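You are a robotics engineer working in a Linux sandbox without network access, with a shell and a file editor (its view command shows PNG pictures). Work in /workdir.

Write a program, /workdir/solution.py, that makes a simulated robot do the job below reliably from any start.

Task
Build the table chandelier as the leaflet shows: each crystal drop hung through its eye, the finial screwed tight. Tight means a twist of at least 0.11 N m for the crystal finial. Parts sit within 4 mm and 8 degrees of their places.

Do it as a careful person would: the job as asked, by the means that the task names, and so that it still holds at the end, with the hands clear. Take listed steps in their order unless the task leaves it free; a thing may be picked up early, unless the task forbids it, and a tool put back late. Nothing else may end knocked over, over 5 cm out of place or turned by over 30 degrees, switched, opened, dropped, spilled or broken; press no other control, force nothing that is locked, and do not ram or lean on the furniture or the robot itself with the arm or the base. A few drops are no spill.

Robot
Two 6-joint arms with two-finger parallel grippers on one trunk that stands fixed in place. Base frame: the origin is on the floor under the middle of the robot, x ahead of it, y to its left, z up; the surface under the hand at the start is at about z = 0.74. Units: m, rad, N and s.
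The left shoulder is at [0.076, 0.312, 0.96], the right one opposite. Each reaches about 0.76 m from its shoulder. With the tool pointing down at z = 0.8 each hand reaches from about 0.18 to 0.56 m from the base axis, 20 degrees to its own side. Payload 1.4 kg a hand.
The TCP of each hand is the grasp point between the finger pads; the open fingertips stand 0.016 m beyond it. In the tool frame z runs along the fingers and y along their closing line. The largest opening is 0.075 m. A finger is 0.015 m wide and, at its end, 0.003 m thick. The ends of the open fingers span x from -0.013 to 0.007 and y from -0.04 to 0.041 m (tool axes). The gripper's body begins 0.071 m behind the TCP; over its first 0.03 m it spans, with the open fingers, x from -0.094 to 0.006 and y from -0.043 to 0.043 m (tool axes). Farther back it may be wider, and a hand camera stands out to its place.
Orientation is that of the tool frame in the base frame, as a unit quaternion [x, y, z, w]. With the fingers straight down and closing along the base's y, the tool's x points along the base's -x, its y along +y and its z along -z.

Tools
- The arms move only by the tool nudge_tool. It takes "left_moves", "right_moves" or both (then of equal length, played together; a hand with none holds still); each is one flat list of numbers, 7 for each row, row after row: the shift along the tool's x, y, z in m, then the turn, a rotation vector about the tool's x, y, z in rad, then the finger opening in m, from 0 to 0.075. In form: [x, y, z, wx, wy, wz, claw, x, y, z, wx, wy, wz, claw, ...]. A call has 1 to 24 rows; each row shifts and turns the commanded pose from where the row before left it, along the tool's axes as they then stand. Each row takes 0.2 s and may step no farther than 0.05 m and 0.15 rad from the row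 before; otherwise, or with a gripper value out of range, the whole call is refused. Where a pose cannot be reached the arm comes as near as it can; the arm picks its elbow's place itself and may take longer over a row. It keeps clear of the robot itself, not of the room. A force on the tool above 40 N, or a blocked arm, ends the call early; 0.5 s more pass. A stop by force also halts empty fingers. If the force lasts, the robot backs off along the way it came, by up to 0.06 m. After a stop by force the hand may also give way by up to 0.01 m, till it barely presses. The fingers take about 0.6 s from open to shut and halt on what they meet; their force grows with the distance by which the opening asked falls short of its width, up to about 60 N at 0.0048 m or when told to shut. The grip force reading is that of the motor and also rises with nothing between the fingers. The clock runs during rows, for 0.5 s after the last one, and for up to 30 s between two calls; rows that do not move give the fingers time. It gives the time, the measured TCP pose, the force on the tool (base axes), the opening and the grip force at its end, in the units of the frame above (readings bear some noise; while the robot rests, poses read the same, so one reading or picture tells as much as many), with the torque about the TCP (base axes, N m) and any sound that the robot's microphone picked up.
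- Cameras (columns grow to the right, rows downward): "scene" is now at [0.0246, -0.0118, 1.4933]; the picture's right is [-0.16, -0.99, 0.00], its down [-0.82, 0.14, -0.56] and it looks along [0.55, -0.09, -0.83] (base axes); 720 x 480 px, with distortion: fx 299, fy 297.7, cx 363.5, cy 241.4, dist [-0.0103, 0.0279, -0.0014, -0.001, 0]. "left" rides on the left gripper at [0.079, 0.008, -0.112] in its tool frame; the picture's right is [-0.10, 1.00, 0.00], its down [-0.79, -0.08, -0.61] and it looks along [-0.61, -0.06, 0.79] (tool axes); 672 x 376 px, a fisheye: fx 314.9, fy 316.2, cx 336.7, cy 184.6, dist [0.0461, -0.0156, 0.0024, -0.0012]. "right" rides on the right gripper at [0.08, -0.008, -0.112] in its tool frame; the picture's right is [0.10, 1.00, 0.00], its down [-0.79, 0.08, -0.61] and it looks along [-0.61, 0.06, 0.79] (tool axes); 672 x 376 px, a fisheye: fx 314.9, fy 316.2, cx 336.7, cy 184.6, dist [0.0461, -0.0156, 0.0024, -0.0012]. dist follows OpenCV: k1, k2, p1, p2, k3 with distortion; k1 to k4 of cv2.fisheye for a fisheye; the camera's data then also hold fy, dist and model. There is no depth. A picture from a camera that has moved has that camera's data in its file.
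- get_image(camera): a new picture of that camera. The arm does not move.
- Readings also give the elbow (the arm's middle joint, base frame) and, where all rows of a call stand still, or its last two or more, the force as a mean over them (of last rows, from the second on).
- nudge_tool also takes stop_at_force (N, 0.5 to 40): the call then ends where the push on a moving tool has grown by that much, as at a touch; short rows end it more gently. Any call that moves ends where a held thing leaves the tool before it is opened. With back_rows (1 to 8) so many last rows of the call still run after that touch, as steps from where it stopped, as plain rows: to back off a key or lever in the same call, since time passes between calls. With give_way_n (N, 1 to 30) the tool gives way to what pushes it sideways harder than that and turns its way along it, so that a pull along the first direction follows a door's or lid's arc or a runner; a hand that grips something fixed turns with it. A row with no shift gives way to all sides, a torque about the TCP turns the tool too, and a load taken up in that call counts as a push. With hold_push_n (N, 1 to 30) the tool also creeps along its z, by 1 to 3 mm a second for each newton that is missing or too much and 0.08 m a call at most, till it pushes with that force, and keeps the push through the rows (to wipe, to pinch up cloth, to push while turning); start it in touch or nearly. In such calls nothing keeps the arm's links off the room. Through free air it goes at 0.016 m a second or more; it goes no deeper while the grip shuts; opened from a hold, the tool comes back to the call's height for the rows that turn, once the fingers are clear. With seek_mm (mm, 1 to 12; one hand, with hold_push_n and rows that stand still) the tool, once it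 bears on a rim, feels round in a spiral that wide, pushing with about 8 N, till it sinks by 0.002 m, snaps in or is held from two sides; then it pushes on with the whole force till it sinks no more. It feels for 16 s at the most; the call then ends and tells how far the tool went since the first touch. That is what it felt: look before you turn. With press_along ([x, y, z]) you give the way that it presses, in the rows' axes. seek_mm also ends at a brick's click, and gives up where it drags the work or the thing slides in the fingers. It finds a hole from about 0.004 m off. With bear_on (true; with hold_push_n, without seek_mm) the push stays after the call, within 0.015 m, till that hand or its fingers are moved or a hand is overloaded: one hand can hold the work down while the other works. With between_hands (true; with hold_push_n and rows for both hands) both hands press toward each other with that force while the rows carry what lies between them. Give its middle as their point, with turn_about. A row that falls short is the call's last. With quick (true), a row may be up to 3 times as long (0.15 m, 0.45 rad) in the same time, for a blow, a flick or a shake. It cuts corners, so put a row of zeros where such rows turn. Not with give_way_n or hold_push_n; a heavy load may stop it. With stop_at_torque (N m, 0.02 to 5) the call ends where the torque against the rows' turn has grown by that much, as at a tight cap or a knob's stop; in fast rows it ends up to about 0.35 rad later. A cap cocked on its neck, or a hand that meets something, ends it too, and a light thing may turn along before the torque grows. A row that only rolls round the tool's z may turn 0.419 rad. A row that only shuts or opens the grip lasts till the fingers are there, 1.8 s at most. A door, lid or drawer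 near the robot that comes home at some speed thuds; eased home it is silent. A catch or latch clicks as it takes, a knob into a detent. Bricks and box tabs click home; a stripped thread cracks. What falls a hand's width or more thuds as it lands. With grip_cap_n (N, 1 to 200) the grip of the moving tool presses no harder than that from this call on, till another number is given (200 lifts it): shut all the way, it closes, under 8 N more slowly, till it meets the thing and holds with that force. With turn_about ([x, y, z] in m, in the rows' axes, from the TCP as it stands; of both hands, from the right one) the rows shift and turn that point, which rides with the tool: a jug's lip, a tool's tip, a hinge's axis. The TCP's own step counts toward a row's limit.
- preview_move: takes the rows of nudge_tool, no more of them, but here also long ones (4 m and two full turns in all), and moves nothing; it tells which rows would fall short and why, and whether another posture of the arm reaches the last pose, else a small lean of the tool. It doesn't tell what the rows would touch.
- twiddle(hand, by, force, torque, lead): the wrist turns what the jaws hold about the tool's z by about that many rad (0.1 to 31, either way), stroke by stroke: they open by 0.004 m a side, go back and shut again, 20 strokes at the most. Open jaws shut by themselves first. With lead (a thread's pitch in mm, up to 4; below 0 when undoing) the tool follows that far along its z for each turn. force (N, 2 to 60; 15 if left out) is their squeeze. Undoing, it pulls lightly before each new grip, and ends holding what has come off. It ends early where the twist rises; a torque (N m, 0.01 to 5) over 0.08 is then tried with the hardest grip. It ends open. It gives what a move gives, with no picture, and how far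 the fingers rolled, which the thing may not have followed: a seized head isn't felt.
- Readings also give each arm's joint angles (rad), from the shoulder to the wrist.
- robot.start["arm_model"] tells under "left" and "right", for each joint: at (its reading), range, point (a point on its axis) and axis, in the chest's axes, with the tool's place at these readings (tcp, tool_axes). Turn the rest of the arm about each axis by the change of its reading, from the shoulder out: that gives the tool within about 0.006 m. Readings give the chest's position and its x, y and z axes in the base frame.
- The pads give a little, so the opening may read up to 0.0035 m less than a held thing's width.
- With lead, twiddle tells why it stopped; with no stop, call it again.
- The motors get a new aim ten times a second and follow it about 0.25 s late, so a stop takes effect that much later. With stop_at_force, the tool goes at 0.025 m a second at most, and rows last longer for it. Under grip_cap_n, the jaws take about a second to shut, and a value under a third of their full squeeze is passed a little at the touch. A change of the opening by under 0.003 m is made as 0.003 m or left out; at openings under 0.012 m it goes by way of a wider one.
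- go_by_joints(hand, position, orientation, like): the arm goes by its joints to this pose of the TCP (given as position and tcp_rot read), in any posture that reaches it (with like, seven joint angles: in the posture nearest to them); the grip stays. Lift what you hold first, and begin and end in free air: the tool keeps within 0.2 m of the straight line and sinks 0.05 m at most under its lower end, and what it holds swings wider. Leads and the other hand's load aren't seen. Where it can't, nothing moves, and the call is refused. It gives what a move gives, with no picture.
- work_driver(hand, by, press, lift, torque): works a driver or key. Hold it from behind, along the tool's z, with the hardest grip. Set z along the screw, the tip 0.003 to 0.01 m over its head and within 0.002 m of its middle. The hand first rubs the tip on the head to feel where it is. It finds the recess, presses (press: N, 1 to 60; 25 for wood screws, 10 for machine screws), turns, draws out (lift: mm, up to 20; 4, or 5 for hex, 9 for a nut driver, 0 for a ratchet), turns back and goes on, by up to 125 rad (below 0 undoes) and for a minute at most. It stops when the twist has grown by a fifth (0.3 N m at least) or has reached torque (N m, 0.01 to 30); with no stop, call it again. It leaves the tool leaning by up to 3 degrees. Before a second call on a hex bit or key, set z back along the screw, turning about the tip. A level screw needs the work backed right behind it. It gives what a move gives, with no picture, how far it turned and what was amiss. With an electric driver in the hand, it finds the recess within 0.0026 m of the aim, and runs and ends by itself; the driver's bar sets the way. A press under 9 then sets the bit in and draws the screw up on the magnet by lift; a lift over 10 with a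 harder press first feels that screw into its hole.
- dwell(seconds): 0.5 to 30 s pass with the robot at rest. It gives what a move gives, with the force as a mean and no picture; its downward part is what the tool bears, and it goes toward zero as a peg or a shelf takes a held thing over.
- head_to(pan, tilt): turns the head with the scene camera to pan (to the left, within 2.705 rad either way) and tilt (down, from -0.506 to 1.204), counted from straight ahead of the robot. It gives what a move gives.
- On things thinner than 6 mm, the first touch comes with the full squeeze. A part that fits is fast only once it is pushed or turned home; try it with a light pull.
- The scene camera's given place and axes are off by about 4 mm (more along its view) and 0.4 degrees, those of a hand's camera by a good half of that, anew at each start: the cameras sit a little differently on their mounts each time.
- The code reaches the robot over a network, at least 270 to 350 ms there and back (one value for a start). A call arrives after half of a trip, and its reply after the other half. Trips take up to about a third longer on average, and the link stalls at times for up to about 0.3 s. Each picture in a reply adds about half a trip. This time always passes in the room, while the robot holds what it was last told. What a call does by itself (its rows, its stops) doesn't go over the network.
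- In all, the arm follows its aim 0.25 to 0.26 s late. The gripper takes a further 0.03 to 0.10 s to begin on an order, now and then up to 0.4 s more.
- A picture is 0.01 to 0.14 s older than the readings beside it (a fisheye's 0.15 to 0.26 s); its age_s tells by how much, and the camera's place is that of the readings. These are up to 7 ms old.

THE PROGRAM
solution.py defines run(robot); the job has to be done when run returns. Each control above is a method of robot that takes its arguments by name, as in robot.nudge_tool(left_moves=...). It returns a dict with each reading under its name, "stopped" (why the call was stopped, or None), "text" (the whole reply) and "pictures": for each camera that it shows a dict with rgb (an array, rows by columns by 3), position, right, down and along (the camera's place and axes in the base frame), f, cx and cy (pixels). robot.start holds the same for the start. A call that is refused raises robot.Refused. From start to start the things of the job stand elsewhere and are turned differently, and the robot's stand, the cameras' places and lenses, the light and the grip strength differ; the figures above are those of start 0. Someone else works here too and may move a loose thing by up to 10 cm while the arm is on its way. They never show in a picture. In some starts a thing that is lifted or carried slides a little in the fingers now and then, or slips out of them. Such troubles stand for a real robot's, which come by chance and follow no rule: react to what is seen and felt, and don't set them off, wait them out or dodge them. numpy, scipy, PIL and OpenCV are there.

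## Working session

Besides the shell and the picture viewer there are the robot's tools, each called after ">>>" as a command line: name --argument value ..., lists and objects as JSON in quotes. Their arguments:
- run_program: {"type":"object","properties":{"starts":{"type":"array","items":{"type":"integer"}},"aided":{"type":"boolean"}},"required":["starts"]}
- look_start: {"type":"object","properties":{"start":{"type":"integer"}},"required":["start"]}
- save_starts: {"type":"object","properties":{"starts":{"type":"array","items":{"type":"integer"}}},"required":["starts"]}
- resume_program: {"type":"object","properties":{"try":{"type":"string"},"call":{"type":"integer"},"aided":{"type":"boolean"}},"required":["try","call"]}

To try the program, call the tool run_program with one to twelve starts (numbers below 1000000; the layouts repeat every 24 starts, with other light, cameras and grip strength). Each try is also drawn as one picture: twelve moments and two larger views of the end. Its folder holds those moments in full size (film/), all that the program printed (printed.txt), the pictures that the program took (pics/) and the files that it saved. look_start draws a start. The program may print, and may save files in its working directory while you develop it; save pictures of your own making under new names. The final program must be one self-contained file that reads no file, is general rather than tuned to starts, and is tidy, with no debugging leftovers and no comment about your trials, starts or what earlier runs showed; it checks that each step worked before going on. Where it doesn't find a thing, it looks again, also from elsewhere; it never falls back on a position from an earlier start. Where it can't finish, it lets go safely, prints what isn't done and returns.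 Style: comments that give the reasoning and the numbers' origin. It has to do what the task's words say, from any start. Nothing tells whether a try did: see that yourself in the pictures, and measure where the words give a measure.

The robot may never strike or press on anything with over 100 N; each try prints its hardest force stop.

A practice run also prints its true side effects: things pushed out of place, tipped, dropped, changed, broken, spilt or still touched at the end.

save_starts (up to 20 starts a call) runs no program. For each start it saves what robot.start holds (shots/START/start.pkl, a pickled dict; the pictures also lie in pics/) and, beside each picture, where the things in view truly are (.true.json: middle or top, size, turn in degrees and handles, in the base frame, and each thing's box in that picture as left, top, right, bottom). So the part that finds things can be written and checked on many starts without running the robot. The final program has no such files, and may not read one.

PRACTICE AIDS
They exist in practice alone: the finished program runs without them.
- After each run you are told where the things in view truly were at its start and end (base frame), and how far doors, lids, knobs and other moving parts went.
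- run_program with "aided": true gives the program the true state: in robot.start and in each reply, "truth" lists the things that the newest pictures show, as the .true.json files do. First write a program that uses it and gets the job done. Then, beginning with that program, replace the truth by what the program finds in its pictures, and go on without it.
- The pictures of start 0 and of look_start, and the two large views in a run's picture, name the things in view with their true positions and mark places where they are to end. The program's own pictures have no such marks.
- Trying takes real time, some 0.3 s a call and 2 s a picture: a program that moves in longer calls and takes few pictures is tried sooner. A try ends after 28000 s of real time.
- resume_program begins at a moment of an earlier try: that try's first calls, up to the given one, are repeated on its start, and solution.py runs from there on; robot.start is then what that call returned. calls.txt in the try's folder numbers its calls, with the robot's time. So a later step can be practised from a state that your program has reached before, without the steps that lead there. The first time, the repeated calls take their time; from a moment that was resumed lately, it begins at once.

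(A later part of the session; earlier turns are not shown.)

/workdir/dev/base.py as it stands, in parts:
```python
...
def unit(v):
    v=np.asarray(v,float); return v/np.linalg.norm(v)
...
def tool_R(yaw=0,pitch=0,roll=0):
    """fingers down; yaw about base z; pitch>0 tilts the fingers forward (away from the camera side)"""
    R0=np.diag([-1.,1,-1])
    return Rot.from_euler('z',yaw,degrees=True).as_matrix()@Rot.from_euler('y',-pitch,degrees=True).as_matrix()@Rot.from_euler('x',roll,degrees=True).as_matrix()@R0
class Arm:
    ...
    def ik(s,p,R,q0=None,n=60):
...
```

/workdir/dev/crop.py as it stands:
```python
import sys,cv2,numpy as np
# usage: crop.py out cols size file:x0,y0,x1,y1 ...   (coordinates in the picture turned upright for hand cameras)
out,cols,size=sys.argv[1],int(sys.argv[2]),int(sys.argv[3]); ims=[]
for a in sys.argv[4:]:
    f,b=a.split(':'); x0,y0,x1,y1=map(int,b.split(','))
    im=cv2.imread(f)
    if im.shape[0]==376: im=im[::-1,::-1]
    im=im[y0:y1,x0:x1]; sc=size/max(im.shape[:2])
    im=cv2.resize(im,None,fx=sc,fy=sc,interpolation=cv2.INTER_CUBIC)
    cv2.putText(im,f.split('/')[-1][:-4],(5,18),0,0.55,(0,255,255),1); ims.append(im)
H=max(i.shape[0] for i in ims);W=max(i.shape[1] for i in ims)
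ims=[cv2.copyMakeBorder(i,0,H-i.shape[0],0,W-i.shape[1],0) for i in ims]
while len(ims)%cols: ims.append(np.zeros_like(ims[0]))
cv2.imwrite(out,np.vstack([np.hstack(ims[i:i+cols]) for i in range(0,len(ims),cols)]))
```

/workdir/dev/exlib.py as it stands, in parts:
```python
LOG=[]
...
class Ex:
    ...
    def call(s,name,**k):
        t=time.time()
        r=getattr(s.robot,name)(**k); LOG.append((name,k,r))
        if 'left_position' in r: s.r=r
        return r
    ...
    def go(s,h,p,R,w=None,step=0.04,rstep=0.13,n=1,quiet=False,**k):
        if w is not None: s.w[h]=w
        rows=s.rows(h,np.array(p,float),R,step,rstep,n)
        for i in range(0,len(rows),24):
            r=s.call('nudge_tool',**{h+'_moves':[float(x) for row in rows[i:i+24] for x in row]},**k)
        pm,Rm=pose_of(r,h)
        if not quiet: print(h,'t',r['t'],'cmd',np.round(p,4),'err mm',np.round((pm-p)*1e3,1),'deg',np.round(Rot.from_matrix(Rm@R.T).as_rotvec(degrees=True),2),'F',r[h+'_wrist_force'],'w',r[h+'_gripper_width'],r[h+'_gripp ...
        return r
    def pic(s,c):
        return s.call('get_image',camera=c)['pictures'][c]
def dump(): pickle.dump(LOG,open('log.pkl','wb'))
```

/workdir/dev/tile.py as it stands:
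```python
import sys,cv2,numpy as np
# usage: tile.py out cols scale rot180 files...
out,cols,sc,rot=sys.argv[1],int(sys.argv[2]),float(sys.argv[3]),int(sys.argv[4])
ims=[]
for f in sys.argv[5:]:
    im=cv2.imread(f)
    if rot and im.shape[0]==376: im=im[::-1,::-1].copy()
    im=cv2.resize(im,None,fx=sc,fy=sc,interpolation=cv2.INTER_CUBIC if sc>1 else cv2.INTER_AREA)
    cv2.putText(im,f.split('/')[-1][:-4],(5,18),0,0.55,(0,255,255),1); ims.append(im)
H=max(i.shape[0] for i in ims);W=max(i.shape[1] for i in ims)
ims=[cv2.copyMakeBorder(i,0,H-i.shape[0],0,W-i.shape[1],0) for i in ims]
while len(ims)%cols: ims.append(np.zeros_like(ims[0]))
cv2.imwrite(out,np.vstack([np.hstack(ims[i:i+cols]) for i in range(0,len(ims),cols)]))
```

View /workdir/view/a.png

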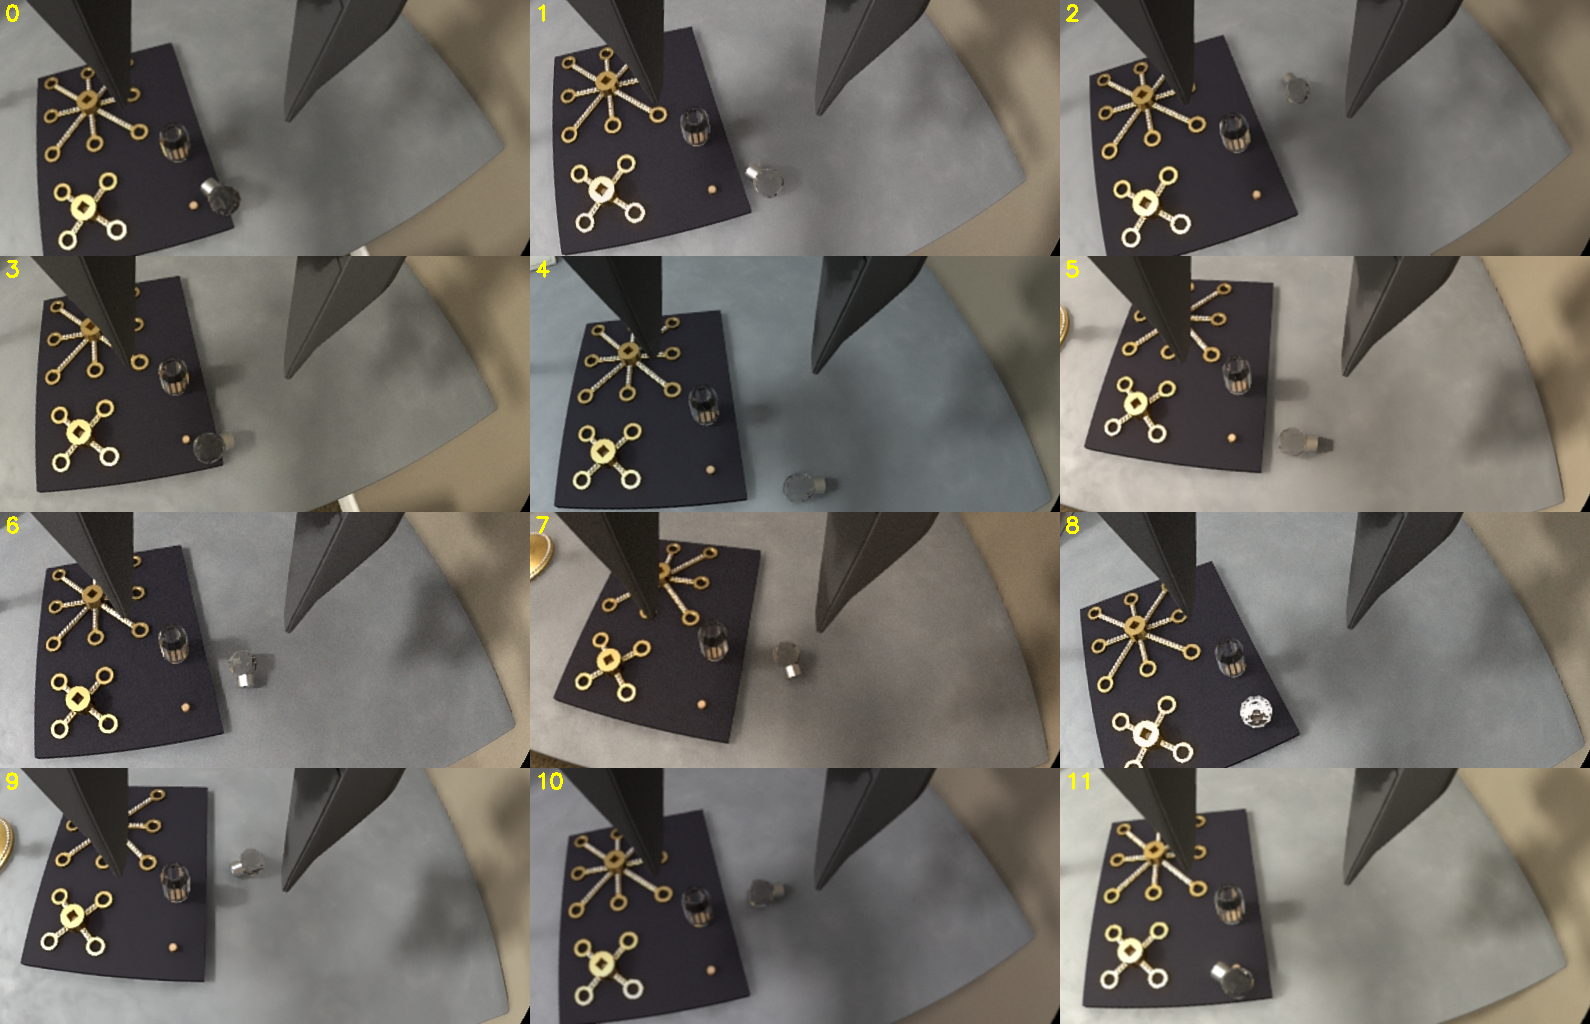

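>>> run_program --starts '[12,13,14,15,16,17,18,19,20,21,22,23]' --aided true

```text
start 12: the program ran to its end; ended at 47 s after 35 calls; force stops 0; side effects: none; picture: runs/007_start12/film.png
truly, at the start (base frame, m): chandelier foot middle [0.505, -0.088, 0.835], turned -12.0 degrees; large star middle [0.572, -0.338, 0.759], turned -39.0 degrees; crystal spacer middle [0.492, -0.437, 0.775], turned -84.0 degrees; small star middle [0.441, -0.334, 0.759], turned -39.0 degrees; clear crystal drop middle [0.566, 0.248, 0.804], turned -59.0 degrees; clear crystal drop middle [0.589, 0.21, 0.804], turned -59.0 degrees; clear crystal drop middle [0.611, 0.173, 0.804], turned -59.0 degrees; clear crystal drop middle [0.634, 0.135, 0.804], turned -59.0 degrees; pink crystal drop middle [0.502, 0.21, 0.796], turned -59.0 degrees; pink crystal drop middle [0.524, 0.172, 0.796], turned -59.0 degrees; pink crystal drop middle [0.547, 0.134, 0.796], turned -59.0 degrees; pink crystal drop middle [0.569, 0.096, 0.796], turned -59.0 degrees; purple crystal drop middle [0.437, 0.171, 0.788], turned -59.0 degrees; purple crystal drop middle [0.46, 0.133, 0.788], turned -59.0 degrees; purple crystal drop middle [0.483, 0.096, 0.788], turned -59.0 degrees; purple crystal drop middle [0.505, 0.058, 0.788], turned -59.0 degrees
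truly, at the end (base frame, m): chandelier foot middle [0.505, -0.088, 0.835], turned -12.0 degrees; large star middle [0.572, -0.338, 0.759], turned -39.0 degrees; crystal spacer middle [0.492, -0.437, 0.775], turned -84.0 degrees; small star middle [0.441, -0.334, 0.759], turned -39.0 degrees; clear crystal drop middle [0.566, 0.248, 0.804], turned -59.0 degrees; clear crystal drop middle [0.589, 0.21, 0.804], turned -59.0 degrees; clear crystal drop middle [0.611, 0.173, 0.804], turned -59.0 degrees; clear crystal drop middle [0.634, 0.135, 0.804], turned -59.0 degrees; pink crystal drop middle [0.502, 0.21, 0.796], turned -59.0 degrees; pink crystal drop middle [0.524, 0.172, 0.796], turned -59.0 degrees; pink crystal drop middle [0.547, 0.134, 0.796], turned -59.0 degrees; pink crystal drop middle [0.569, 0.096, 0.796], turned -59.0 degrees; purple crystal drop middle [0.437, 0.171, 0.788], turned -59.0 degrees; purple crystal drop middle [0.46, 0.133, 0.788], turned -59.0 degrees; purple crystal drop middle [0.483, 0.096, 0.788], turned -59.0 degrees; purple crystal drop middle [0.505, 0.058, 0.788], turned -59.0 degrees

start 13: the program ran to its end; ended at 48 s after 35 calls; force stops 0; side effects: none; picture: runs/007_start13/film.png
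truly, at the start (base frame, m): chandelier foot middle [0.514, -0.11, 0.835], turned -180.0 degrees; large star middle [0.543, -0.33, 0.759], turned -23.0 degrees; crystal spacer middle [0.493, -0.448, 0.775], turned -68.0 degrees; small star middle [0.415, -0.363, 0.759], turned -23.0 degrees; clear crystal drop middle [0.526, 0.168, 0.804], turned -88.0 degrees; clear crystal drop middle [0.527, 0.124, 0.804], turned -88.0 degrees; clear crystal drop middle [0.529, 0.08, 0.804], turned -88.0 degrees; clear crystal drop middle [0.531, 0.036, 0.804], turned -88.0 degrees; pink crystal drop middle [0.451, 0.165, 0.796], turned -88.0 degrees; pink crystal drop middle [0.452, 0.121, 0.796], turned -88.0 degrees; pink crystal drop middle [0.454, 0.077, 0.796], turned -88.0 degrees; pink crystal drop middle [0.456, 0.033, 0.796], turned -88.0 degrees; purple crystal drop middle [0.376, 0.163, 0.788], turned -88.0 degrees; purple crystal drop middle [0.377, 0.119, 0.788], turned -88.0 degrees; purple crystal drop middle [0.379, 0.075, 0.788], turned -88.0 degrees; purple crystal drop middle [0.381, 0.031, 0.788], turned -88.0 degrees
truly, at the end (base frame, m): chandelier foot middle [0.514, -0.11, 0.835], turned -180.0 degrees; large star middle [0.543, -0.33, 0.759], turned -23.0 degrees; crystal spacer middle [0.493, -0.448, 0.775], turned -68.0 degrees; small star middle [0.415, -0.363, 0.759], turned -23.0 degrees; clear crystal drop middle [0.526, 0.168, 0.804], turned -88.0 degrees; clear crystal drop middle [0.527, 0.124, 0.804], turned -88.0 degrees; clear crystal drop middle [0.529, 0.08, 0.804], turned -88.0 degrees; clear crystal drop middle [0.531, 0.036, 0.804], turned -88.0 degrees; pink crystal drop middle [0.451, 0.165, 0.796], turned -88.0 degrees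; pink crystal drop middle [0.452, 0.121, 0.796], turned -88.0 degrees; pink crystal drop middle [0.454, 0.077, 0.796], turned -88.0 degrees; pink crystal drop middle [0.456, 0.033, 0.796], turned -88.0 degrees; purple crystal drop middle [0.376, 0.163, 0.788], turned -88.0 degrees; purple crystal drop middle [0.377, 0.119, 0.788], turned -88.0 degrees; purple crystal drop middle [0.379, 0.075, 0.788], turned -88.0 degrees; purple crystal drop middle [0.381, 0.031, 0.788], turned -88.0 degrees

start 14: the program ran to its end; ended at 51 s after 35 calls; force stops 0; side effects: none; picture: runs/007_start14/film.png
truly, at the start (base frame, m): chandelier foot middle [0.576, 0.001, 0.835], turned 101.0 degrees; large star middle [0.55, -0.208, 0.759], turned -45.0 degrees; crystal spacer middle [0.46, -0.298, 0.775], turned -90.0 degrees; small star middle [0.42, -0.19, 0.759], turned -45.0 degrees; clear crystal drop middle [0.614, 0.309, 0.804], turned -120.0 degrees; clear crystal drop middle [0.593, 0.27, 0.804], turned -120.0 degrees; clear crystal drop middle [0.571, 0.232, 0.804], turned -120.0 degrees; clear crystal drop middle [0.549, 0.194, 0.804], turned -120.0 degrees; pink crystal drop middle [0.549, 0.346, 0.796], turned -120.0 degrees; pink crystal drop middle [0.527, 0.307, 0.796], turned -120.0 degrees; pink crystal drop middle [0.506, 0.269, 0.796], turned -120.0 degrees; pink crystal drop middle [0.484, 0.231, 0.796], turned -120.0 degrees; purple crystal drop middle [0.484, 0.383, 0.788], turned -120.0 degrees; purple crystal drop middle [0.462, 0.344, 0.788], turned -120.0 degrees; purple crystal drop middle [0.44, 0.306, 0.788], turned -120.0 degrees; purple crystal drop middle [0.419, 0.268, 0.788], turned -120.0 degrees
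truly, at the end (base frame, m): chandelier foot middle [0.576, 0.001, 0.835], turned 101.0 degrees; large star middle [0.55, -0.208, 0.759], turned -45.0 degrees; crystal spacer middle [0.46, -0.298, 0.775], turned -90.0 degrees; small star middle [0.42, -0.19, 0.759], turned -45.0 degrees; clear crystal drop middle [0.614, 0.309, 0.804], turned -120.0 degrees; clear crystal drop middle [0.593, 0.27, 0.804], turned -120.0 degrees; clear crystal drop middle [0.571, 0.232, 0.804], turned -120.0 degrees; clear crystal drop middle [0.549, 0.194, 0.804], turned -120.0 degrees; pink crystal drop middle [0.549, 0.346, 0.796], turned -120.0 degrees; pink crystal drop middle [0.527, 0.307, 0.796], turned -120.0 degrees; pink crystal drop middle [0.506, 0.269, 0.796], turned -120.0 degrees; pink crystal drop middle [0.484, 0.231, 0.796], turned -120.0 degrees; purple crystal drop middle [0.484, 0.383, 0.788], turned -120.0 degrees; purple crystal drop middle [0.462, 0.344, 0.788], turned -120.0 degrees; purple crystal drop middle [0.44, 0.306, 0.788], turned -120.0 degrees; purple crystal drop middle [0.419, 0.268, 0.788], turned -120.0 degrees

start 15: the program ran to its end; ended at 46 s after 35 calls; force stops 0; side effects: none; picture: runs/007_start15/film.png
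truly, at the start (base frame, m): chandelier foot middle [0.523, -0.04, 0.835], turned 95.0 degrees; large star middle [0.497, -0.298, 0.759], turned -47.0 degrees; crystal spacer middle [0.404, -0.385, 0.775], turned -92.0 degrees; small star middle [0.368, -0.275, 0.759], turned -47.0 degrees; clear crystal drop middle [0.51, 0.25, 0.804], turned -106.0 degrees; clear crystal drop middle [0.498, 0.208, 0.804], turned -106.0 degrees; clear crystal drop middle [0.486, 0.165, 0.804], turned -106.0 degrees; clear crystal drop middle [0.474, 0.123, 0.804], turned -106.0 degrees; pink crystal drop middle [0.437, 0.27, 0.796], turned -106.0 degrees; pink crystal drop middle [0.426, 0.228, 0.796], turned -106.0 degrees; pink crystal drop middle [0.414, 0.186, 0.796], turned -106.0 degrees; pink crystal drop middle [0.402, 0.143, 0.796], turned -106.0 degrees; purple crystal drop middle [0.365, 0.291, 0.788], turned -106.0 degrees; purple crystal drop middle [0.353, 0.248, 0.788], turned -106.0 degrees; purple crystal drop middle [0.341, 0.206, 0.788], turned -106.0 degrees; purple crystal drop middle [0.33, 0.163, 0.788], turned -106.0 degrees
truly, at the end (base frame, m): chandelier foot middle [0.523, -0.04, 0.835], turned 95.0 degrees; large star middle [0.497, -0.298, 0.759], turned -47.0 degrees; crystal spacer middle [0.404, -0.385, 0.775], turned -92.0 degrees; small star middle [0.368, -0.275, 0.759], turned -47.0 degrees; clear crystal drop middle [0.51, 0.25, 0.804], turned -106.0 degrees; clear crystal drop middle [0.498, 0.208, 0.804], turned -106.0 degrees; clear crystal drop middle [0.486, 0.165, 0.804], turned -106.0 degrees; clear crystal drop middle [0.474, 0.123, 0.804], turned -106.0 degrees; pink crystal drop middle [0.437, 0.27, 0.796], turned -106.0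 degrees; pink crystal drop middle [0.426, 0.228, 0.796], turned -106.0 degrees; pink crystal drop middle [0.414, 0.186, 0.796], turned -106.0 degrees; pink crystal drop middle [0.402, 0.143, 0.796], turned -106.0 degrees; purple crystal drop middle [0.365, 0.291, 0.788], turned -106.0 degrees; purple crystal drop middle [0.353, 0.248, 0.788], turned -106.0 degrees; purple crystal drop middle [0.341, 0.206, 0.788], turned -106.0 degrees; purple crystal drop middle [0.33, 0.163, 0.788], turned -106.0 degrees

start 16: the program ran to its end; ended at 46 s after 35 calls; force stops 0; side effects: none; picture: runs/007_start16/film.png
truly, at the start (base frame, m): chandelier foot middle [0.553, -0.088, 0.835], turned 69.0 degrees; large star middle [0.554, -0.321, 0.759], turned -53.0 degrees; crystal spacer middle [0.453, -0.398, 0.775], turned -98.0 degrees; small star middle [0.428, -0.285, 0.759], turned -53.0 degrees; clear crystal drop middle [0.577, 0.237, 0.804], turned -92.0 degrees; clear crystal drop middle [0.575, 0.193, 0.804], turned -92.0 degrees; clear crystal drop middle [0.573, 0.149, 0.804], turned -92.0 degrees; clear crystal drop middle [0.571, 0.105, 0.804], turned -92.0 degrees; pink crystal drop middle [0.502, 0.24, 0.796], turned -92.0 degrees; pink crystal drop middle [0.5, 0.196, 0.796], turned -92.0 degrees; pink crystal drop middle [0.498, 0.152, 0.796], turned -92.0 degrees; pink crystal drop middle [0.496, 0.108, 0.796], turned -92.0 degrees; purple crystal drop middle [0.427, 0.243, 0.788], turned -92.0 degrees; purple crystal drop middle [0.425, 0.199, 0.788], turned -92.0 degrees; purple crystal drop middle [0.423, 0.155, 0.788], turned -92.0 degrees; purple crystal drop middle [0.421, 0.112, 0.788], turned -92.0 degrees
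truly, at the end (base frame, m): chandelier foot middle [0.553, -0.088, 0.835], turned 69.0 degrees; large star middle [0.554, -0.321, 0.759], turned -53.0 degrees; crystal spacer middle [0.453, -0.398, 0.775], turned -98.0 degrees; small star middle [0.428, -0.285, 0.759], turned -53.0 degrees; clear crystal drop middle [0.577, 0.237, 0.804], turned -92.0 degrees; clear crystal drop middle [0.575, 0.193, 0.804], turned -92.0 degrees; clear crystal drop middle [0.573, 0.149, 0.804], turned -92.0 degrees; clear crystal drop middle [0.571, 0.105, 0.804], turned -92.0 degrees; pink crystal drop middle [0.502, 0.24, 0.796], turned -92.0 degrees; pink crystal drop middle [0.5, 0.196, 0.796], turned -92.0 degrees; pink crystal drop middle [0.498, 0.152, 0.796], turned -92.0 degrees; pink crystal drop middle [0.496, 0.108, 0.796], turned -92.0 degrees; purple crystal drop middle [0.427, 0.243, 0.788], turned -92.0 degrees; purple crystal drop middle [0.425, 0.199, 0.788], turned -92.0 degrees; purple crystal drop middle [0.423, 0.155, 0.788], turned -92.0 degrees; purple crystal drop middle [0.421, 0.112, 0.788], turned -92.0 degrees

start 17: the program ran to its end; ended at 47 s after 35 calls; force stops 0; side effects: none; picture: runs/007_start17/film.png
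truly, at the start (base frame, m): chandelier foot middle [0.528, 0.093, 0.835], turned 1.0 degrees; large star middle [0.603, -0.166, 0.759], turned -57.0 degrees; crystal spacer middle [0.496, -0.235, 0.775], turned -102.0 degrees; small star middle [0.48, -0.121, 0.759], turned -57.0 degrees; clear crystal drop middle [0.601, 0.393, 0.804], turned -98.0 degrees; clear crystal drop middle [0.595, 0.349, 0.804], turned -98.0 degrees; clear crystal drop middle [0.589, 0.305, 0.804], turned -98.0 degrees; clear crystal drop middle [0.583, 0.262, 0.804], turned -98.0 degrees; pink crystal drop middle [0.526, 0.402, 0.796], turned -98.0 degrees; pink crystal drop middle [0.521, 0.359, 0.796], turned -98.0 degrees; pink crystal drop middle [0.515, 0.315, 0.796], turned -98.0 degrees; pink crystal drop middle [0.509, 0.272, 0.796], turned -98.0 degrees; purple crystal drop middle [0.452, 0.412, 0.788], turned -98.0 degrees; purple crystal drop middle [0.446, 0.369, 0.788], turned -98.0 degrees; purple crystal drop middle [0.441, 0.325, 0.788], turned -98.0 degrees; purple crystal drop middle [0.435, 0.281, 0.788], turned -98.0 degrees
truly, at the end (base frame, m): chandelier foot middle [0.528, 0.093, 0.835], turned 1.0 degrees; large star middle [0.603, -0.166, 0.759], turned -57.0 degrees; crystal spacer middle [0.496, -0.235, 0.775], turned -102.0 degrees; small star middle [0.48, -0.121, 0.759], turned -57.0 degrees; clear crystal drop middle [0.601, 0.393, 0.804], turned -98.0 degrees; clear crystal drop middle [0.595, 0.349, 0.804], turned -98.0 degrees; clear crystal drop middle [0.589, 0.305, 0.804], turned -98.0 degrees; clear crystal drop middle [0.583, 0.262, 0.804], turned -98.0 degrees; pink crystal drop middle [0.526, 0.402, 0.796], turned -98.0 degrees;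 pink crystal drop middle [0.521, 0.359, 0.796], turned -98.0 degrees; pink crystal drop middle [0.515, 0.315, 0.796], turned -98.0 degrees; pink crystal drop middle [0.509, 0.272, 0.796], turned -98.0 degrees; purple crystal drop middle [0.452, 0.412, 0.788], turned -98.0 degrees; purple crystal drop middle [0.446, 0.369, 0.788], turned -98.0 degrees; purple crystal drop middle [0.441, 0.325, 0.788], turned -98.0 degrees; purple crystal drop middle [0.435, 0.281, 0.788], turned -98.0 degrees

start 18: the program ran to its end; ended at 46 s after 35 calls; force stops 0; side effects: none; picture: runs/007_start18/film.png
truly, at the start (base frame, m): chandelier foot middle [0.437, -0.06, 0.835], turned 109.0 degrees; large star middle [0.52, -0.282, 0.759], turned -34.0 degrees; crystal spacer middle [0.449, -0.388, 0.775], turned -79.0 degrees; small star middle [0.389, -0.29, 0.759], turned -34.0 degrees; clear crystal drop middle [0.509, 0.255, 0.804], turned -71.0 degrees; clear crystal drop middle [0.524, 0.214, 0.804], turned -71.0 degrees; clear crystal drop middle [0.538, 0.172, 0.804], turned -71.0 degrees; clear crystal drop middle [0.552, 0.13, 0.804], turned -71.0 degrees; pink crystal drop middle [0.438, 0.231, 0.796], turned -71.0 degrees; pink crystal drop middle [0.453, 0.19, 0.796], turned -71.0 degrees; pink crystal drop middle [0.467, 0.148, 0.796], turned -71.0 degrees; pink crystal drop middle [0.481, 0.106, 0.796], turned -71.0 degrees; purple crystal drop middle [0.367, 0.207, 0.788], turned -71.0 degrees; purple crystal drop middle [0.382, 0.165, 0.788], turned -71.0 degrees; purple crystal drop middle [0.396, 0.124, 0.788], turned -71.0 degrees; purple crystal drop middle [0.41, 0.082, 0.788], turned -71.0 degrees
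truly, at the end (base frame, m): chandelier foot middle [0.462, -0.13, 0.835], turned 106.0 degrees; large star middle [0.52, -0.282, 0.759], turned -34.0 degrees; crystal spacer middle [0.449, -0.388, 0.775], turned -79.0 degrees; small star middle [0.389, -0.29, 0.759], turned -34.0 degrees; clear crystal drop middle [0.509, 0.255, 0.804], turned -71.0 degrees; clear crystal drop middle [0.524, 0.214, 0.804], turned -71.0 degrees; clear crystal drop middle [0.538, 0.172, 0.804], turned -71.0 degrees; clear crystal drop middle [0.552, 0.13, 0.804], turned -71.0 degrees; pink crystal drop middle [0.438, 0.231, 0.796], turned -71.0 degrees; pink crystal drop middle [0.453, 0.19, 0.796], turned -71.0 degrees; pink crystal drop middle [0.467, 0.148, 0.796], turned -71.0 degrees; pink crystal drop middle [0.481, 0.106, 0.796], turned -71.0 degrees; purple crystal drop middle [0.367, 0.207, 0.788], turned -71.0 degrees; purple crystal drop middle [0.382, 0.165, 0.788], turned -71.0 degrees; purple crystal drop middle [0.396, 0.124, 0.788], turned -71.0 degrees; purple crystal drop middle [0.41, 0.082, 0.788], turned -71.0 degrees

start 19: the program ran to its end; ended at 47 s after 35 calls; force stops 0; side effects: none; picture: runs/007_start19/film.png
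truly, at the start (base frame, m): chandelier foot middle [0.534, -0.054, 0.835], turned -105.0 degrees; large star middle [0.593, -0.278, 0.759], turned -38.0 degrees; crystal spacer middle [0.514, -0.378, 0.775], turned -83.0 degrees; small star middle [0.462, -0.275, 0.759], turned -38.0 degrees; clear crystal drop middle [0.557, 0.27, 0.804], turned -83.0 degrees; clear crystal drop middle [0.562, 0.226, 0.804], turned -83.0 degrees; clear crystal drop middle [0.567, 0.182, 0.804], turned -83.0 degrees; clear crystal drop middle [0.572, 0.138, 0.804], turned -83.0 degrees; pink crystal drop middle [0.482, 0.261, 0.796], turned -83.0 degrees; pink crystal drop middle [0.487, 0.217, 0.796], turned -83.0 degrees; pink crystal drop middle [0.492, 0.173, 0.796], turned -83.0 degrees; pink crystal drop middle [0.498, 0.13, 0.796], turned -83.0 degrees; purple crystal drop middle [0.408, 0.252, 0.788], turned -83.0 degrees; purple crystal drop middle [0.413, 0.208, 0.788], turned -83.0 degrees; purple crystal drop middle [0.418, 0.164, 0.788], turned -83.0 degrees; purple crystal drop middle [0.423, 0.121, 0.788], turned -83.0 degrees
truly, at the end (base frame, m): chandelier foot middle [0.534, -0.054, 0.835], turned -105.0 degrees; large star middle [0.593, -0.278, 0.759], turned -38.0 degrees; crystal spacer middle [0.514, -0.378, 0.775], turned -83.0 degrees; small star middle [0.462, -0.275, 0.759], turned -38.0 degrees; clear crystal drop middle [0.557, 0.27, 0.804], turned -83.0 degrees; clear crystal drop middle [0.562, 0.226, 0.804], turned -83.0 degrees; clear crystal drop middle [0.567, 0.182, 0.804], turned -83.0 degrees; clear crystal drop middle [0.572, 0.138, 0.804], turned -83.0 degrees; pink crystal drop middle [0.482, 0.261, 0.796], turned -83.0 degrees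; pink crystal drop middle [0.487, 0.217, 0.796], turned -83.0 degrees; pink crystal drop middle [0.492, 0.173, 0.796], turned -83.0 degrees; pink crystal drop middle [0.498, 0.13, 0.796], turned -83.0 degrees; purple crystal drop middle [0.408, 0.252, 0.788], turned -83.0 degrees; purple crystal drop middle [0.413, 0.208, 0.788], turned -83.0 degrees; purple crystal drop middle [0.418, 0.164, 0.788], turned -83.0 degrees; purple crystal drop middle [0.423, 0.121, 0.788], turned -83.0 degrees

start 20: the program ran to its end; ended at 51 s after 35 calls; force stops 0; side effects: none; picture: runs/007_start20/film.png
truly, at the start (base frame, m): chandelier foot middle [0.542, 0.068, 0.835], turned -26.0 degrees; large star middle [0.5, -0.158, 0.759], turned -45.0 degrees; crystal spacer middle [0.41, -0.248, 0.775], turned -90.0 degrees; small star middle [0.37, -0.14, 0.759], turned -45.0 degrees; clear crystal drop middle [0.544, 0.389, 0.804], turned -117.0 degrees; clear crystal drop middle [0.524, 0.35, 0.804], turned -117.0 degrees; clear crystal drop middle [0.504, 0.311, 0.804], turned -117.0 degrees; clear crystal drop middle [0.484, 0.271, 0.804], turned -117.0 degrees; pink crystal drop middle [0.477, 0.423, 0.796], turned -117.0 degrees; pink crystal drop middle [0.457, 0.384, 0.796], turned -117.0 degrees; pink crystal drop middle [0.438, 0.344, 0.796], turned -117.0 degrees; pink crystal drop middle [0.418, 0.305, 0.796], turned -117.0 degrees; purple crystal drop middle [0.41, 0.457, 0.788], turned -117.0 degrees; purple crystal drop middle [0.391, 0.418, 0.788], turned -117.0 degrees; purple crystal drop middle [0.371, 0.378, 0.788], turned -117.0 degrees; purple crystal drop middle [0.351, 0.339, 0.788], turned -117.0 degrees
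truly, at the end (base frame, m): chandelier foot middle [0.542, 0.068, 0.835], turned -26.0 degrees; large star middle [0.5, -0.158, 0.759], turned -45.0 degrees; crystal spacer middle [0.41, -0.248, 0.775], turned -90.0 degrees; small star middle [0.37, -0.14, 0.759], turned -45.0 degrees; clear crystal drop middle [0.544, 0.389, 0.804], turned -117.0 degrees; clear crystal drop middle [0.524, 0.35, 0.804], turned -117.0 degrees; clear crystal drop middle [0.504, 0.311, 0.804], turned -117.0 degrees; clear crystal drop middle [0.484, 0.271, 0.804], turned -117.0 degrees; pink crystal drop middle [0.477, 0.423, 0.796], turned -117.0 degrees; pink crystal drop middle [0.457, 0.384, 0.796], turned -117.0 degrees; pink crystal drop middle [0.438, 0.344, 0.796], turned -117.0 degrees; pink crystal drop middle [0.418, 0.305, 0.796], turned -117.0 degrees; purple crystal drop middle [0.41, 0.457, 0.788], turned -117.0 degrees; purple crystal drop middle [0.391, 0.418, 0.788], turned -117.0 degrees; purple crystal drop middle [0.371, 0.378, 0.788], turned -117.0 degrees; purple crystal drop middle [0.351, 0.339, 0.788], turned -117.0 degrees

start 21: the program ran to its end; ended at 47 s after 35 calls; force stops 0; side effects: none; picture: runs/007_start21/film.png
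truly, at the start (base frame, m): chandelier foot middle [0.59, -0.033, 0.835], turned 61.0 degrees; large star middle [0.55, -0.305, 0.759], turned -41.0 degrees; crystal spacer middle [0.467, -0.402, 0.775], turned -86.0 degrees; small star middle [0.419, -0.297, 0.759], turned -41.0 degrees; clear crystal drop middle [0.513, 0.241, 0.804], turned -100.0 degrees; clear crystal drop middle [0.506, 0.198, 0.804], turned -100.0 degrees; clear crystal drop middle [0.498, 0.154, 0.804], turned -100.0 degrees; clear crystal drop middle [0.491, 0.111, 0.804], turned -100.0 degrees; pink crystal drop middle [0.439, 0.254, 0.796], turned -100.0 degrees; pink crystal drop middle [0.432, 0.211, 0.796], turned -100.0 degrees; pink crystal drop middle [0.424, 0.167, 0.796], turned -100.0 degrees; pink crystal drop middle [0.417, 0.124, 0.796], turned -100.0 degrees; purple crystal drop middle [0.365, 0.267, 0.788], turned -100.0 degrees; purple crystal drop middle [0.358, 0.223, 0.788], turned -100.0 degrees; purple crystal drop middle [0.35, 0.18, 0.788], turned -100.0 degrees; purple crystal drop middle [0.343, 0.137, 0.788], turned -100.0 degrees
truly, at the end (base frame, m): chandelier foot middle [0.59, -0.033, 0.835], turned 61.0 degrees; large star middle [0.55, -0.305, 0.759], turned -41.0 degrees; crystal spacer middle [0.467, -0.402, 0.775], turned -86.0 degrees; small star middle [0.419, -0.297, 0.759], turned -41.0 degrees; clear crystal drop middle [0.513, 0.241, 0.804], turned -100.0 degrees; clear crystal drop middle [0.506, 0.198, 0.804], turned -100.0 degrees; clear crystal drop middle [0.498, 0.154, 0.804], turned -100.0 degrees; clear crystal drop middle [0.491, 0.111, 0.804], turned -100.0 degrees; pink crystal drop middle [0.439, 0.254, 0.796], turned -100.0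 degrees; pink crystal drop middle [0.432, 0.211, 0.796], turned -100.0 degrees; pink crystal drop middle [0.424, 0.167, 0.796], turned -100.0 degrees; pink crystal drop middle [0.417, 0.124, 0.796], turned -100.0 degrees; purple crystal drop middle [0.365, 0.267, 0.788], turned -100.0 degrees; purple crystal drop middle [0.358, 0.223, 0.788], turned -100.0 degrees; purple crystal drop middle [0.35, 0.18, 0.788], turned -100.0 degrees; purple crystal drop middle [0.343, 0.137, 0.788], turned -100.0 degrees

start 22: the program ran to its end; ended at 47 s after 35 calls; force stops 0; side effects: none; picture: runs/007_start22/film.png
truly, at the start (base frame, m): chandelier foot middle [0.5, -0.046, 0.835], turned -53.0 degrees; large star middle [0.513, -0.297, 0.759], turned -49.0 degrees; crystal spacer middle [0.418, -0.381, 0.775], turned -94.0 degrees; small star middle [0.385, -0.271, 0.759], turned -49.0 degrees; clear crystal drop middle [0.478, 0.231, 0.804], turned -87.0 degrees; clear crystal drop middle [0.481, 0.187, 0.804], turned -87.0 degrees; clear crystal drop middle [0.483, 0.143, 0.804], turned -87.0 degrees; clear crystal drop middle [0.485, 0.099, 0.804], turned -87.0 degrees; pink crystal drop middle [0.404, 0.227, 0.796], turned -87.0 degrees; pink crystal drop middle [0.406, 0.183, 0.796], turned -87.0 degrees; pink crystal drop middle [0.408, 0.139, 0.796], turned -87.0 degrees; pink crystal drop middle [0.41, 0.095, 0.796], turned -87.0 degrees; purple crystal drop middle [0.329, 0.224, 0.788], turned -87.0 degrees; purple crystal drop middle [0.331, 0.18, 0.788], turned -87.0 degrees; purple crystal drop middle [0.333, 0.136, 0.788], turned -87.0 degrees; purple crystal drop middle [0.335, 0.092, 0.788], turned -87.0 degrees
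truly, at the end (base frame, m): chandelier foot middle [0.5, -0.046, 0.835], turned -53.0 degrees; large star middle [0.513, -0.297, 0.759], turned -49.0 degrees; crystal spacer middle [0.418, -0.381, 0.775], turned -94.0 degrees; small star middle [0.385, -0.271, 0.759], turned -49.0 degrees; clear crystal drop middle [0.478, 0.231, 0.804], turned -87.0 degrees; clear crystal drop middle [0.481, 0.187, 0.804], turned -87.0 degrees; clear crystal drop middle [0.483, 0.143, 0.804], turned -87.0 degrees; clear crystal drop middle [0.485, 0.099, 0.804], turned -87.0 degrees; pink crystal drop middle [0.404, 0.227, 0.796], turned -87.0 degrees; pink crystal drop middle [0.406, 0.183, 0.796], turned -87.0 degrees; pink crystal drop middle [0.408, 0.139, 0.796], turned -87.0 degrees; pink crystal drop middle [0.41, 0.095, 0.796], turned -87.0 degrees; purple crystal drop middle [0.329, 0.224, 0.788], turned -87.0 degrees; purple crystal drop middle [0.331, 0.18, 0.788], turned -87.0 degrees; purple crystal drop middle [0.333, 0.136, 0.788], turned -87.0 degrees; purple crystal drop middle [0.335, 0.092, 0.788], turned -87.0 degrees

start 23: the program ran to its end; ended at 47 s after 35 calls; force stops 0; side effects: none; picture: runs/007_start23/film.png
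truly, at the start (base frame, m): chandelier foot middle [0.535, -0.004, 0.835], turned -3.0 degrees; large star middle [0.555, -0.261, 0.759], turned -44.0 degrees; crystal spacer middle [0.466, -0.351, 0.775], turned -89.0 degrees; small star middle [0.425, -0.244, 0.759], turned -44.0 degrees; clear crystal drop middle [0.602, 0.319, 0.804], turned -72.0 degrees; clear crystal drop middle [0.616, 0.277, 0.804], turned -72.0 degrees; clear crystal drop middle [0.63, 0.236, 0.804], turned -72.0 degrees; clear crystal drop middle [0.644, 0.194, 0.804], turned -72.0 degrees; pink crystal drop middle [0.531, 0.296, 0.796], turned -72.0 degrees; pink crystal drop middle [0.545, 0.254, 0.796], turned -72.0 degrees; pink crystal drop middle [0.559, 0.212, 0.796], turned -72.0 degrees; pink crystal drop middle [0.572, 0.17, 0.796], turned -72.0 degrees; purple crystal drop middle [0.46, 0.272, 0.788], turned -72.0 degrees; purple crystal drop middle [0.474, 0.23, 0.788], turned -72.0 degrees; purple crystal drop middle [0.487, 0.189, 0.788], turned -72.0 degrees; purple crystal drop middle [0.501, 0.147, 0.788], turned -72.0 degrees
truly, at the end (base frame, m): chandelier foot middle [0.535, -0.004, 0.835], turned -3.0 degrees; large star middle [0.555, -0.261, 0.759], turned -44.0 degrees; crystal spacer middle [0.466, -0.351, 0.775], turned -89.0 degrees; small star middle [0.425, -0.244, 0.759], turned -44.0 degrees; clear crystal drop middle [0.602, 0.319, 0.804], turned -72.0 degrees; clear crystal drop middle [0.616, 0.277, 0.804], turned -72.0 degrees; clear crystal drop middle [0.63, 0.236, 0.804], turned -72.0 degrees; clear crystal drop middle [0.644, 0.194, 0.804], turned -72.0 degrees; pink crystal drop middle [0.531, 0.296, 0.796], turned -72.0 degrees; pink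 crystal drop middle [0.545, 0.254, 0.796], turned -72.0 degrees; pink crystal drop middle [0.559, 0.212, 0.796], turned -72.0 degrees; pink crystal drop middle [0.572, 0.17, 0.796], turned -72.0 degrees; purple crystal drop middle [0.46, 0.272, 0.788], turned -72.0 degrees; purple crystal drop middle [0.474, 0.23, 0.788], turned -72.0 degrees; purple crystal drop middle [0.487, 0.189, 0.788], turned -72.0 degrees; purple crystal drop middle [0.501, 0.147, 0.788], turned -72.0 degrees
```

```bash
cd /workdir; python3 - <<'E'
import glob,subprocess
fs=[sorted(glob.glob(f'runs/007_start{i}/pics/*right.png'))[1] for i in range(12,24)]
import cv2,numpy as np
ims=[]
for i,f in enumerate(fs):
    im=cv2.imread(f)[::-1,::-1][120:376,130:660].copy(); cv2.putText(im,str(i+12),(5,20),0,0.7,(0,255,255),2); ims.append(im)
cv2.imwrite('view/a.png',np.vstack([np.hstack(ims[3*r:3*r+3]) for r in range(4)]))
E
```

```text
(no output)
```

View /workdir/view/a.png

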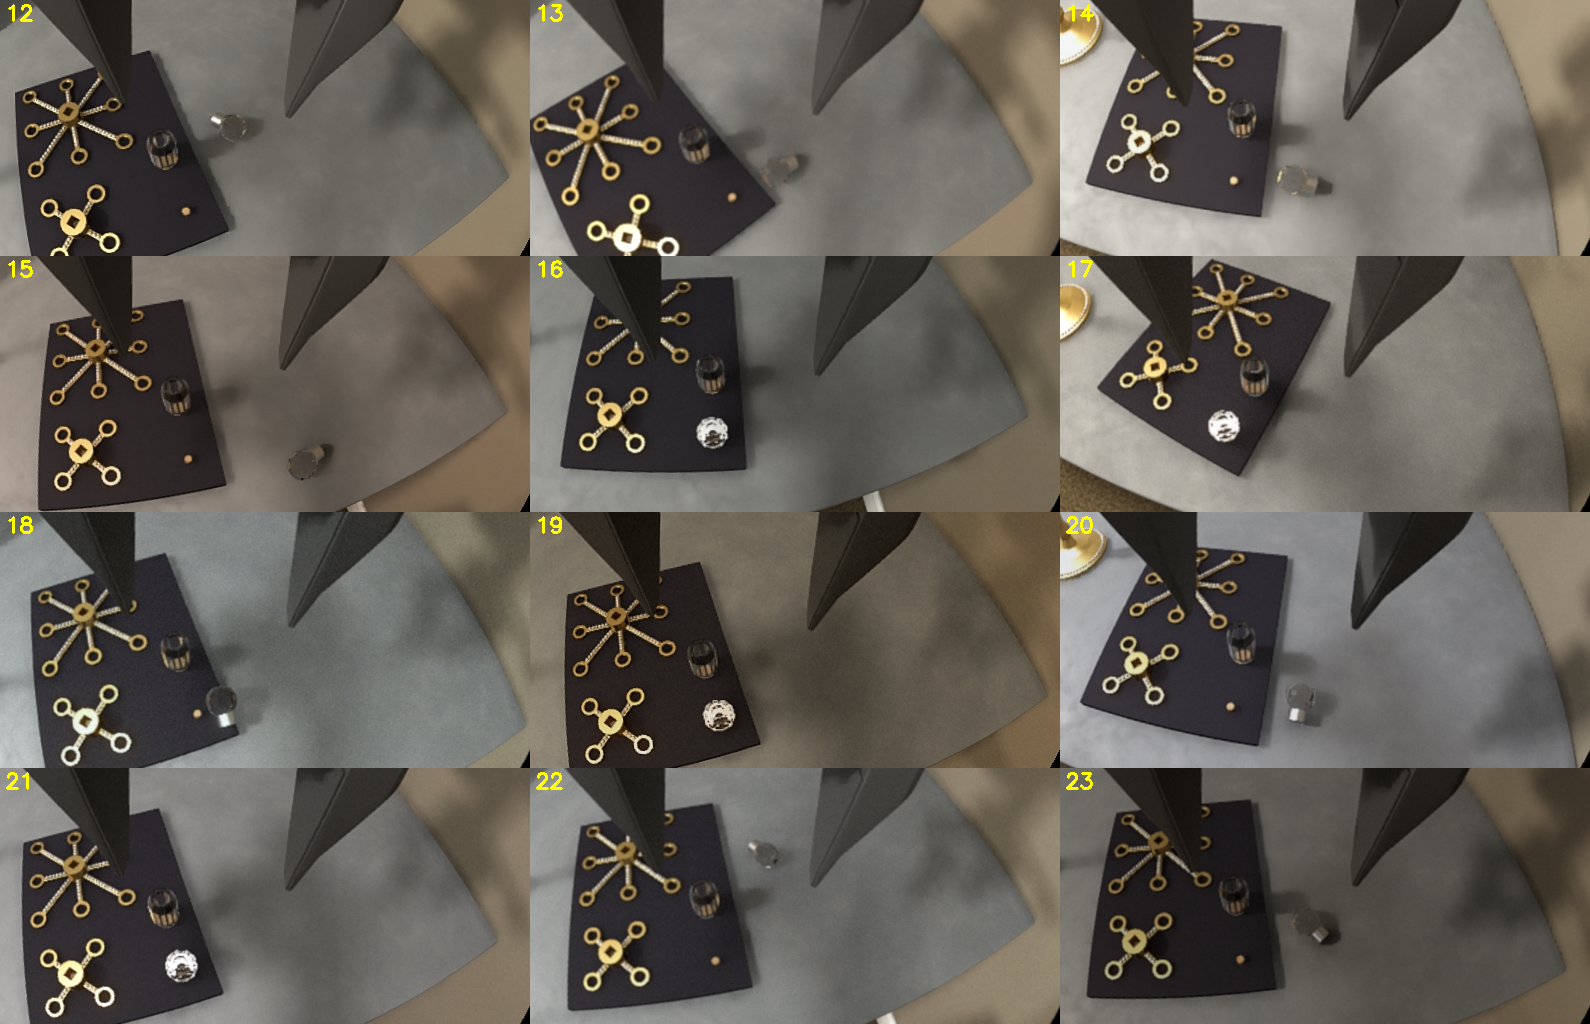

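```bash
cd /workdir
cat > dev/e4.py <<'E'
def run(robot):
    import sys
    sys.stdout=open('out.txt','w')
    e=Ex(robot)
    rng=np.random.default_rng(1)
    arms={h:Arm(robot.start['arm_model'][h],np.array(robot.start['chest position'])) for h in ('left','right')}
    SH={'left':np.array([0.06,0.3,0]),'right':np.array([0.06,-0.3,0])}
    def az(h,p): d=np.array(p)-SH[h]; return np.degrees(np.arctan2(d[1],d[0]))
    def lp(h,target,dist,pitch,dyaw=0,up=0,roll=0):
        R=tool_R(az(h,target)+dyaw,pitch,roll)
        al=R@unit([-0.61+up,0,0.79]); cam=np.array(target)-dist*al
        return cam-R@np.array([0.079,0,-0.112]),R
    def look(h,*a,**k):
        p,R=lp(h,*a,**k); e.go(h,p,R); e.call('dwell',seconds=0.8); e.pic(h)
    G=np.array([[0,0.04,0.016],[0,-0.04,0.016],[0.1,0,-0.1],[-0.094,0.045,-0.07],[-0.094,-0.045,-0.07],[0,0.045,-0.07],[0,-0.045,-0.07],[-0.044,0,-0.2]])
    try:
        e.go('right',[0.22,-0.55,1.0],tool_R(-45,0))
        e.go('left',[0.22,0.53,1.0],tool_R(45,0))
        e.call('head_to',pan=-0.1,tilt=0.95)
        r=e.call('get_image',camera='scene')
        T={}
        for t in r['truth']: T.setdefault(t['name'],[]).append(t['centre'])
        T={k:np.mean(v,0) for k,v in T.items()}
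        ls,ss,foot,rack,sp=T['large star'],T['small star'],T['chandelier foot'],T['pink crystal drop'],T['crystal spacer']
        for h,tg,zmin in (('right',(ls+ss)/2,0.835),('left',rack,0.875)):
            a=arms[h]; n=0; q=a.at
            e.go(h,[0.33,SH[h][1],0.97],tool_R(0,10))
            while n<36:
                p,R=lp(h,tg+rng.normal(0,0.01,3)*[1,1,0],rng.uniform(0.22,0.36),rng.uniform(-20,45),rng.uniform(-95,95),rng.uniform(0.15,0.4),rng.uniform(-15,15))
                qq,err=a.ik(p,R,q)
                if err>1e-4 or (qq<a.range[:,0]+0.08).any() or (qq>a.range[:,1]-0.08).any(): continue
                p0,R0=e.cmd[h]; rv=Rot.from_matrix(R0.T@R).as_rotvec(); ok=np.linalg.norm(rv)<1.3
                for s in np.linspace(0,1,8):
                    W=G@(R0@Rot.from_rotvec(rv*s).as_matrix()).T+p0+(p-p0)*s
                    if W[:,2].min()<zmin or W[:,0].max()>0.66 or np.hypot(*(W-foot)[:,:2].T).min()<0.1: ok=False
                if not ok: continue
                e.go(h,p,R); e.call('dwell',seconds=1.0); e.pic(h); n+=1; q=qq
            e.go(h,[0.3,SH[h][1]*1.4,0.98],tool_R(0,10))
        print('closeups')
        for w in (0.05,0.03,0.018,0.008,0.0):
            e.w={'left':w,'right':w}
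            e.go('right',*e.cmd['right'],n=5); e.pic('right')
            e.go('left',*e.cmd['left'],n=5); e.pic('left')
        e.w={'left':0.075,'right':0.075}
        e.go('right',[0.33,-0.09,1.0],tool_R(0,0))
        e.go('left',[0.33,0.07,1.05],tool_R(-90,40)); e.call('dwell',seconds=0.8); e.pic('left')
        e.go('right',[0.33,-0.09,1.0],tool_R(-60,0)); e.pic('left')
        e.go('right',[0.33,-0.09,1.0],tool_R(-90,0)); e.pic('left')
        e.go('right',[0.33,-0.09,1.0],tool_R(0,0),w=0.018); e.pic('left')
        e.go('right',[0.33,-0.09,1.0],tool_R(70,0),w=0.018); e.pic('left')
        e.go('left',[0.25,0.45,1.0],tool_R(0,0))
        e.go('right',[0.33,-0.2,1.0],tool_R(0,10),w=0.075)
        top=foot*[1,1,0]+[0,0,0.92]
        look('right',top,0.17,30,up=0); look('right',top,0.12,50,up=0); look('right',top-[0,0,0.05],0.13,55,up=0)
        look('right',top-[0,0,0.05],0.22,55,up=0)
        e.go('right',[0.33,-0.2,1.0],tool_R(0,10),w=0.075)
        look('right',ss,0.17,0,up=0); look('right',ss,0.18,30,up=0); look('right',ss,0.16,-15,up=0.1)
        e.go('right',[0.38,-0.3,0.9],tool_R(0,10),w=0.075)
        look('right',sp,0.16,25,up=0,dyaw=10)
    finally: dump(); sys.stdout.flush(); sys.stdout=sys.__stdout__
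E
cat dev/base.py dev/exlib.py dev/e4.py > solution.py
```

```text
(no output)
```

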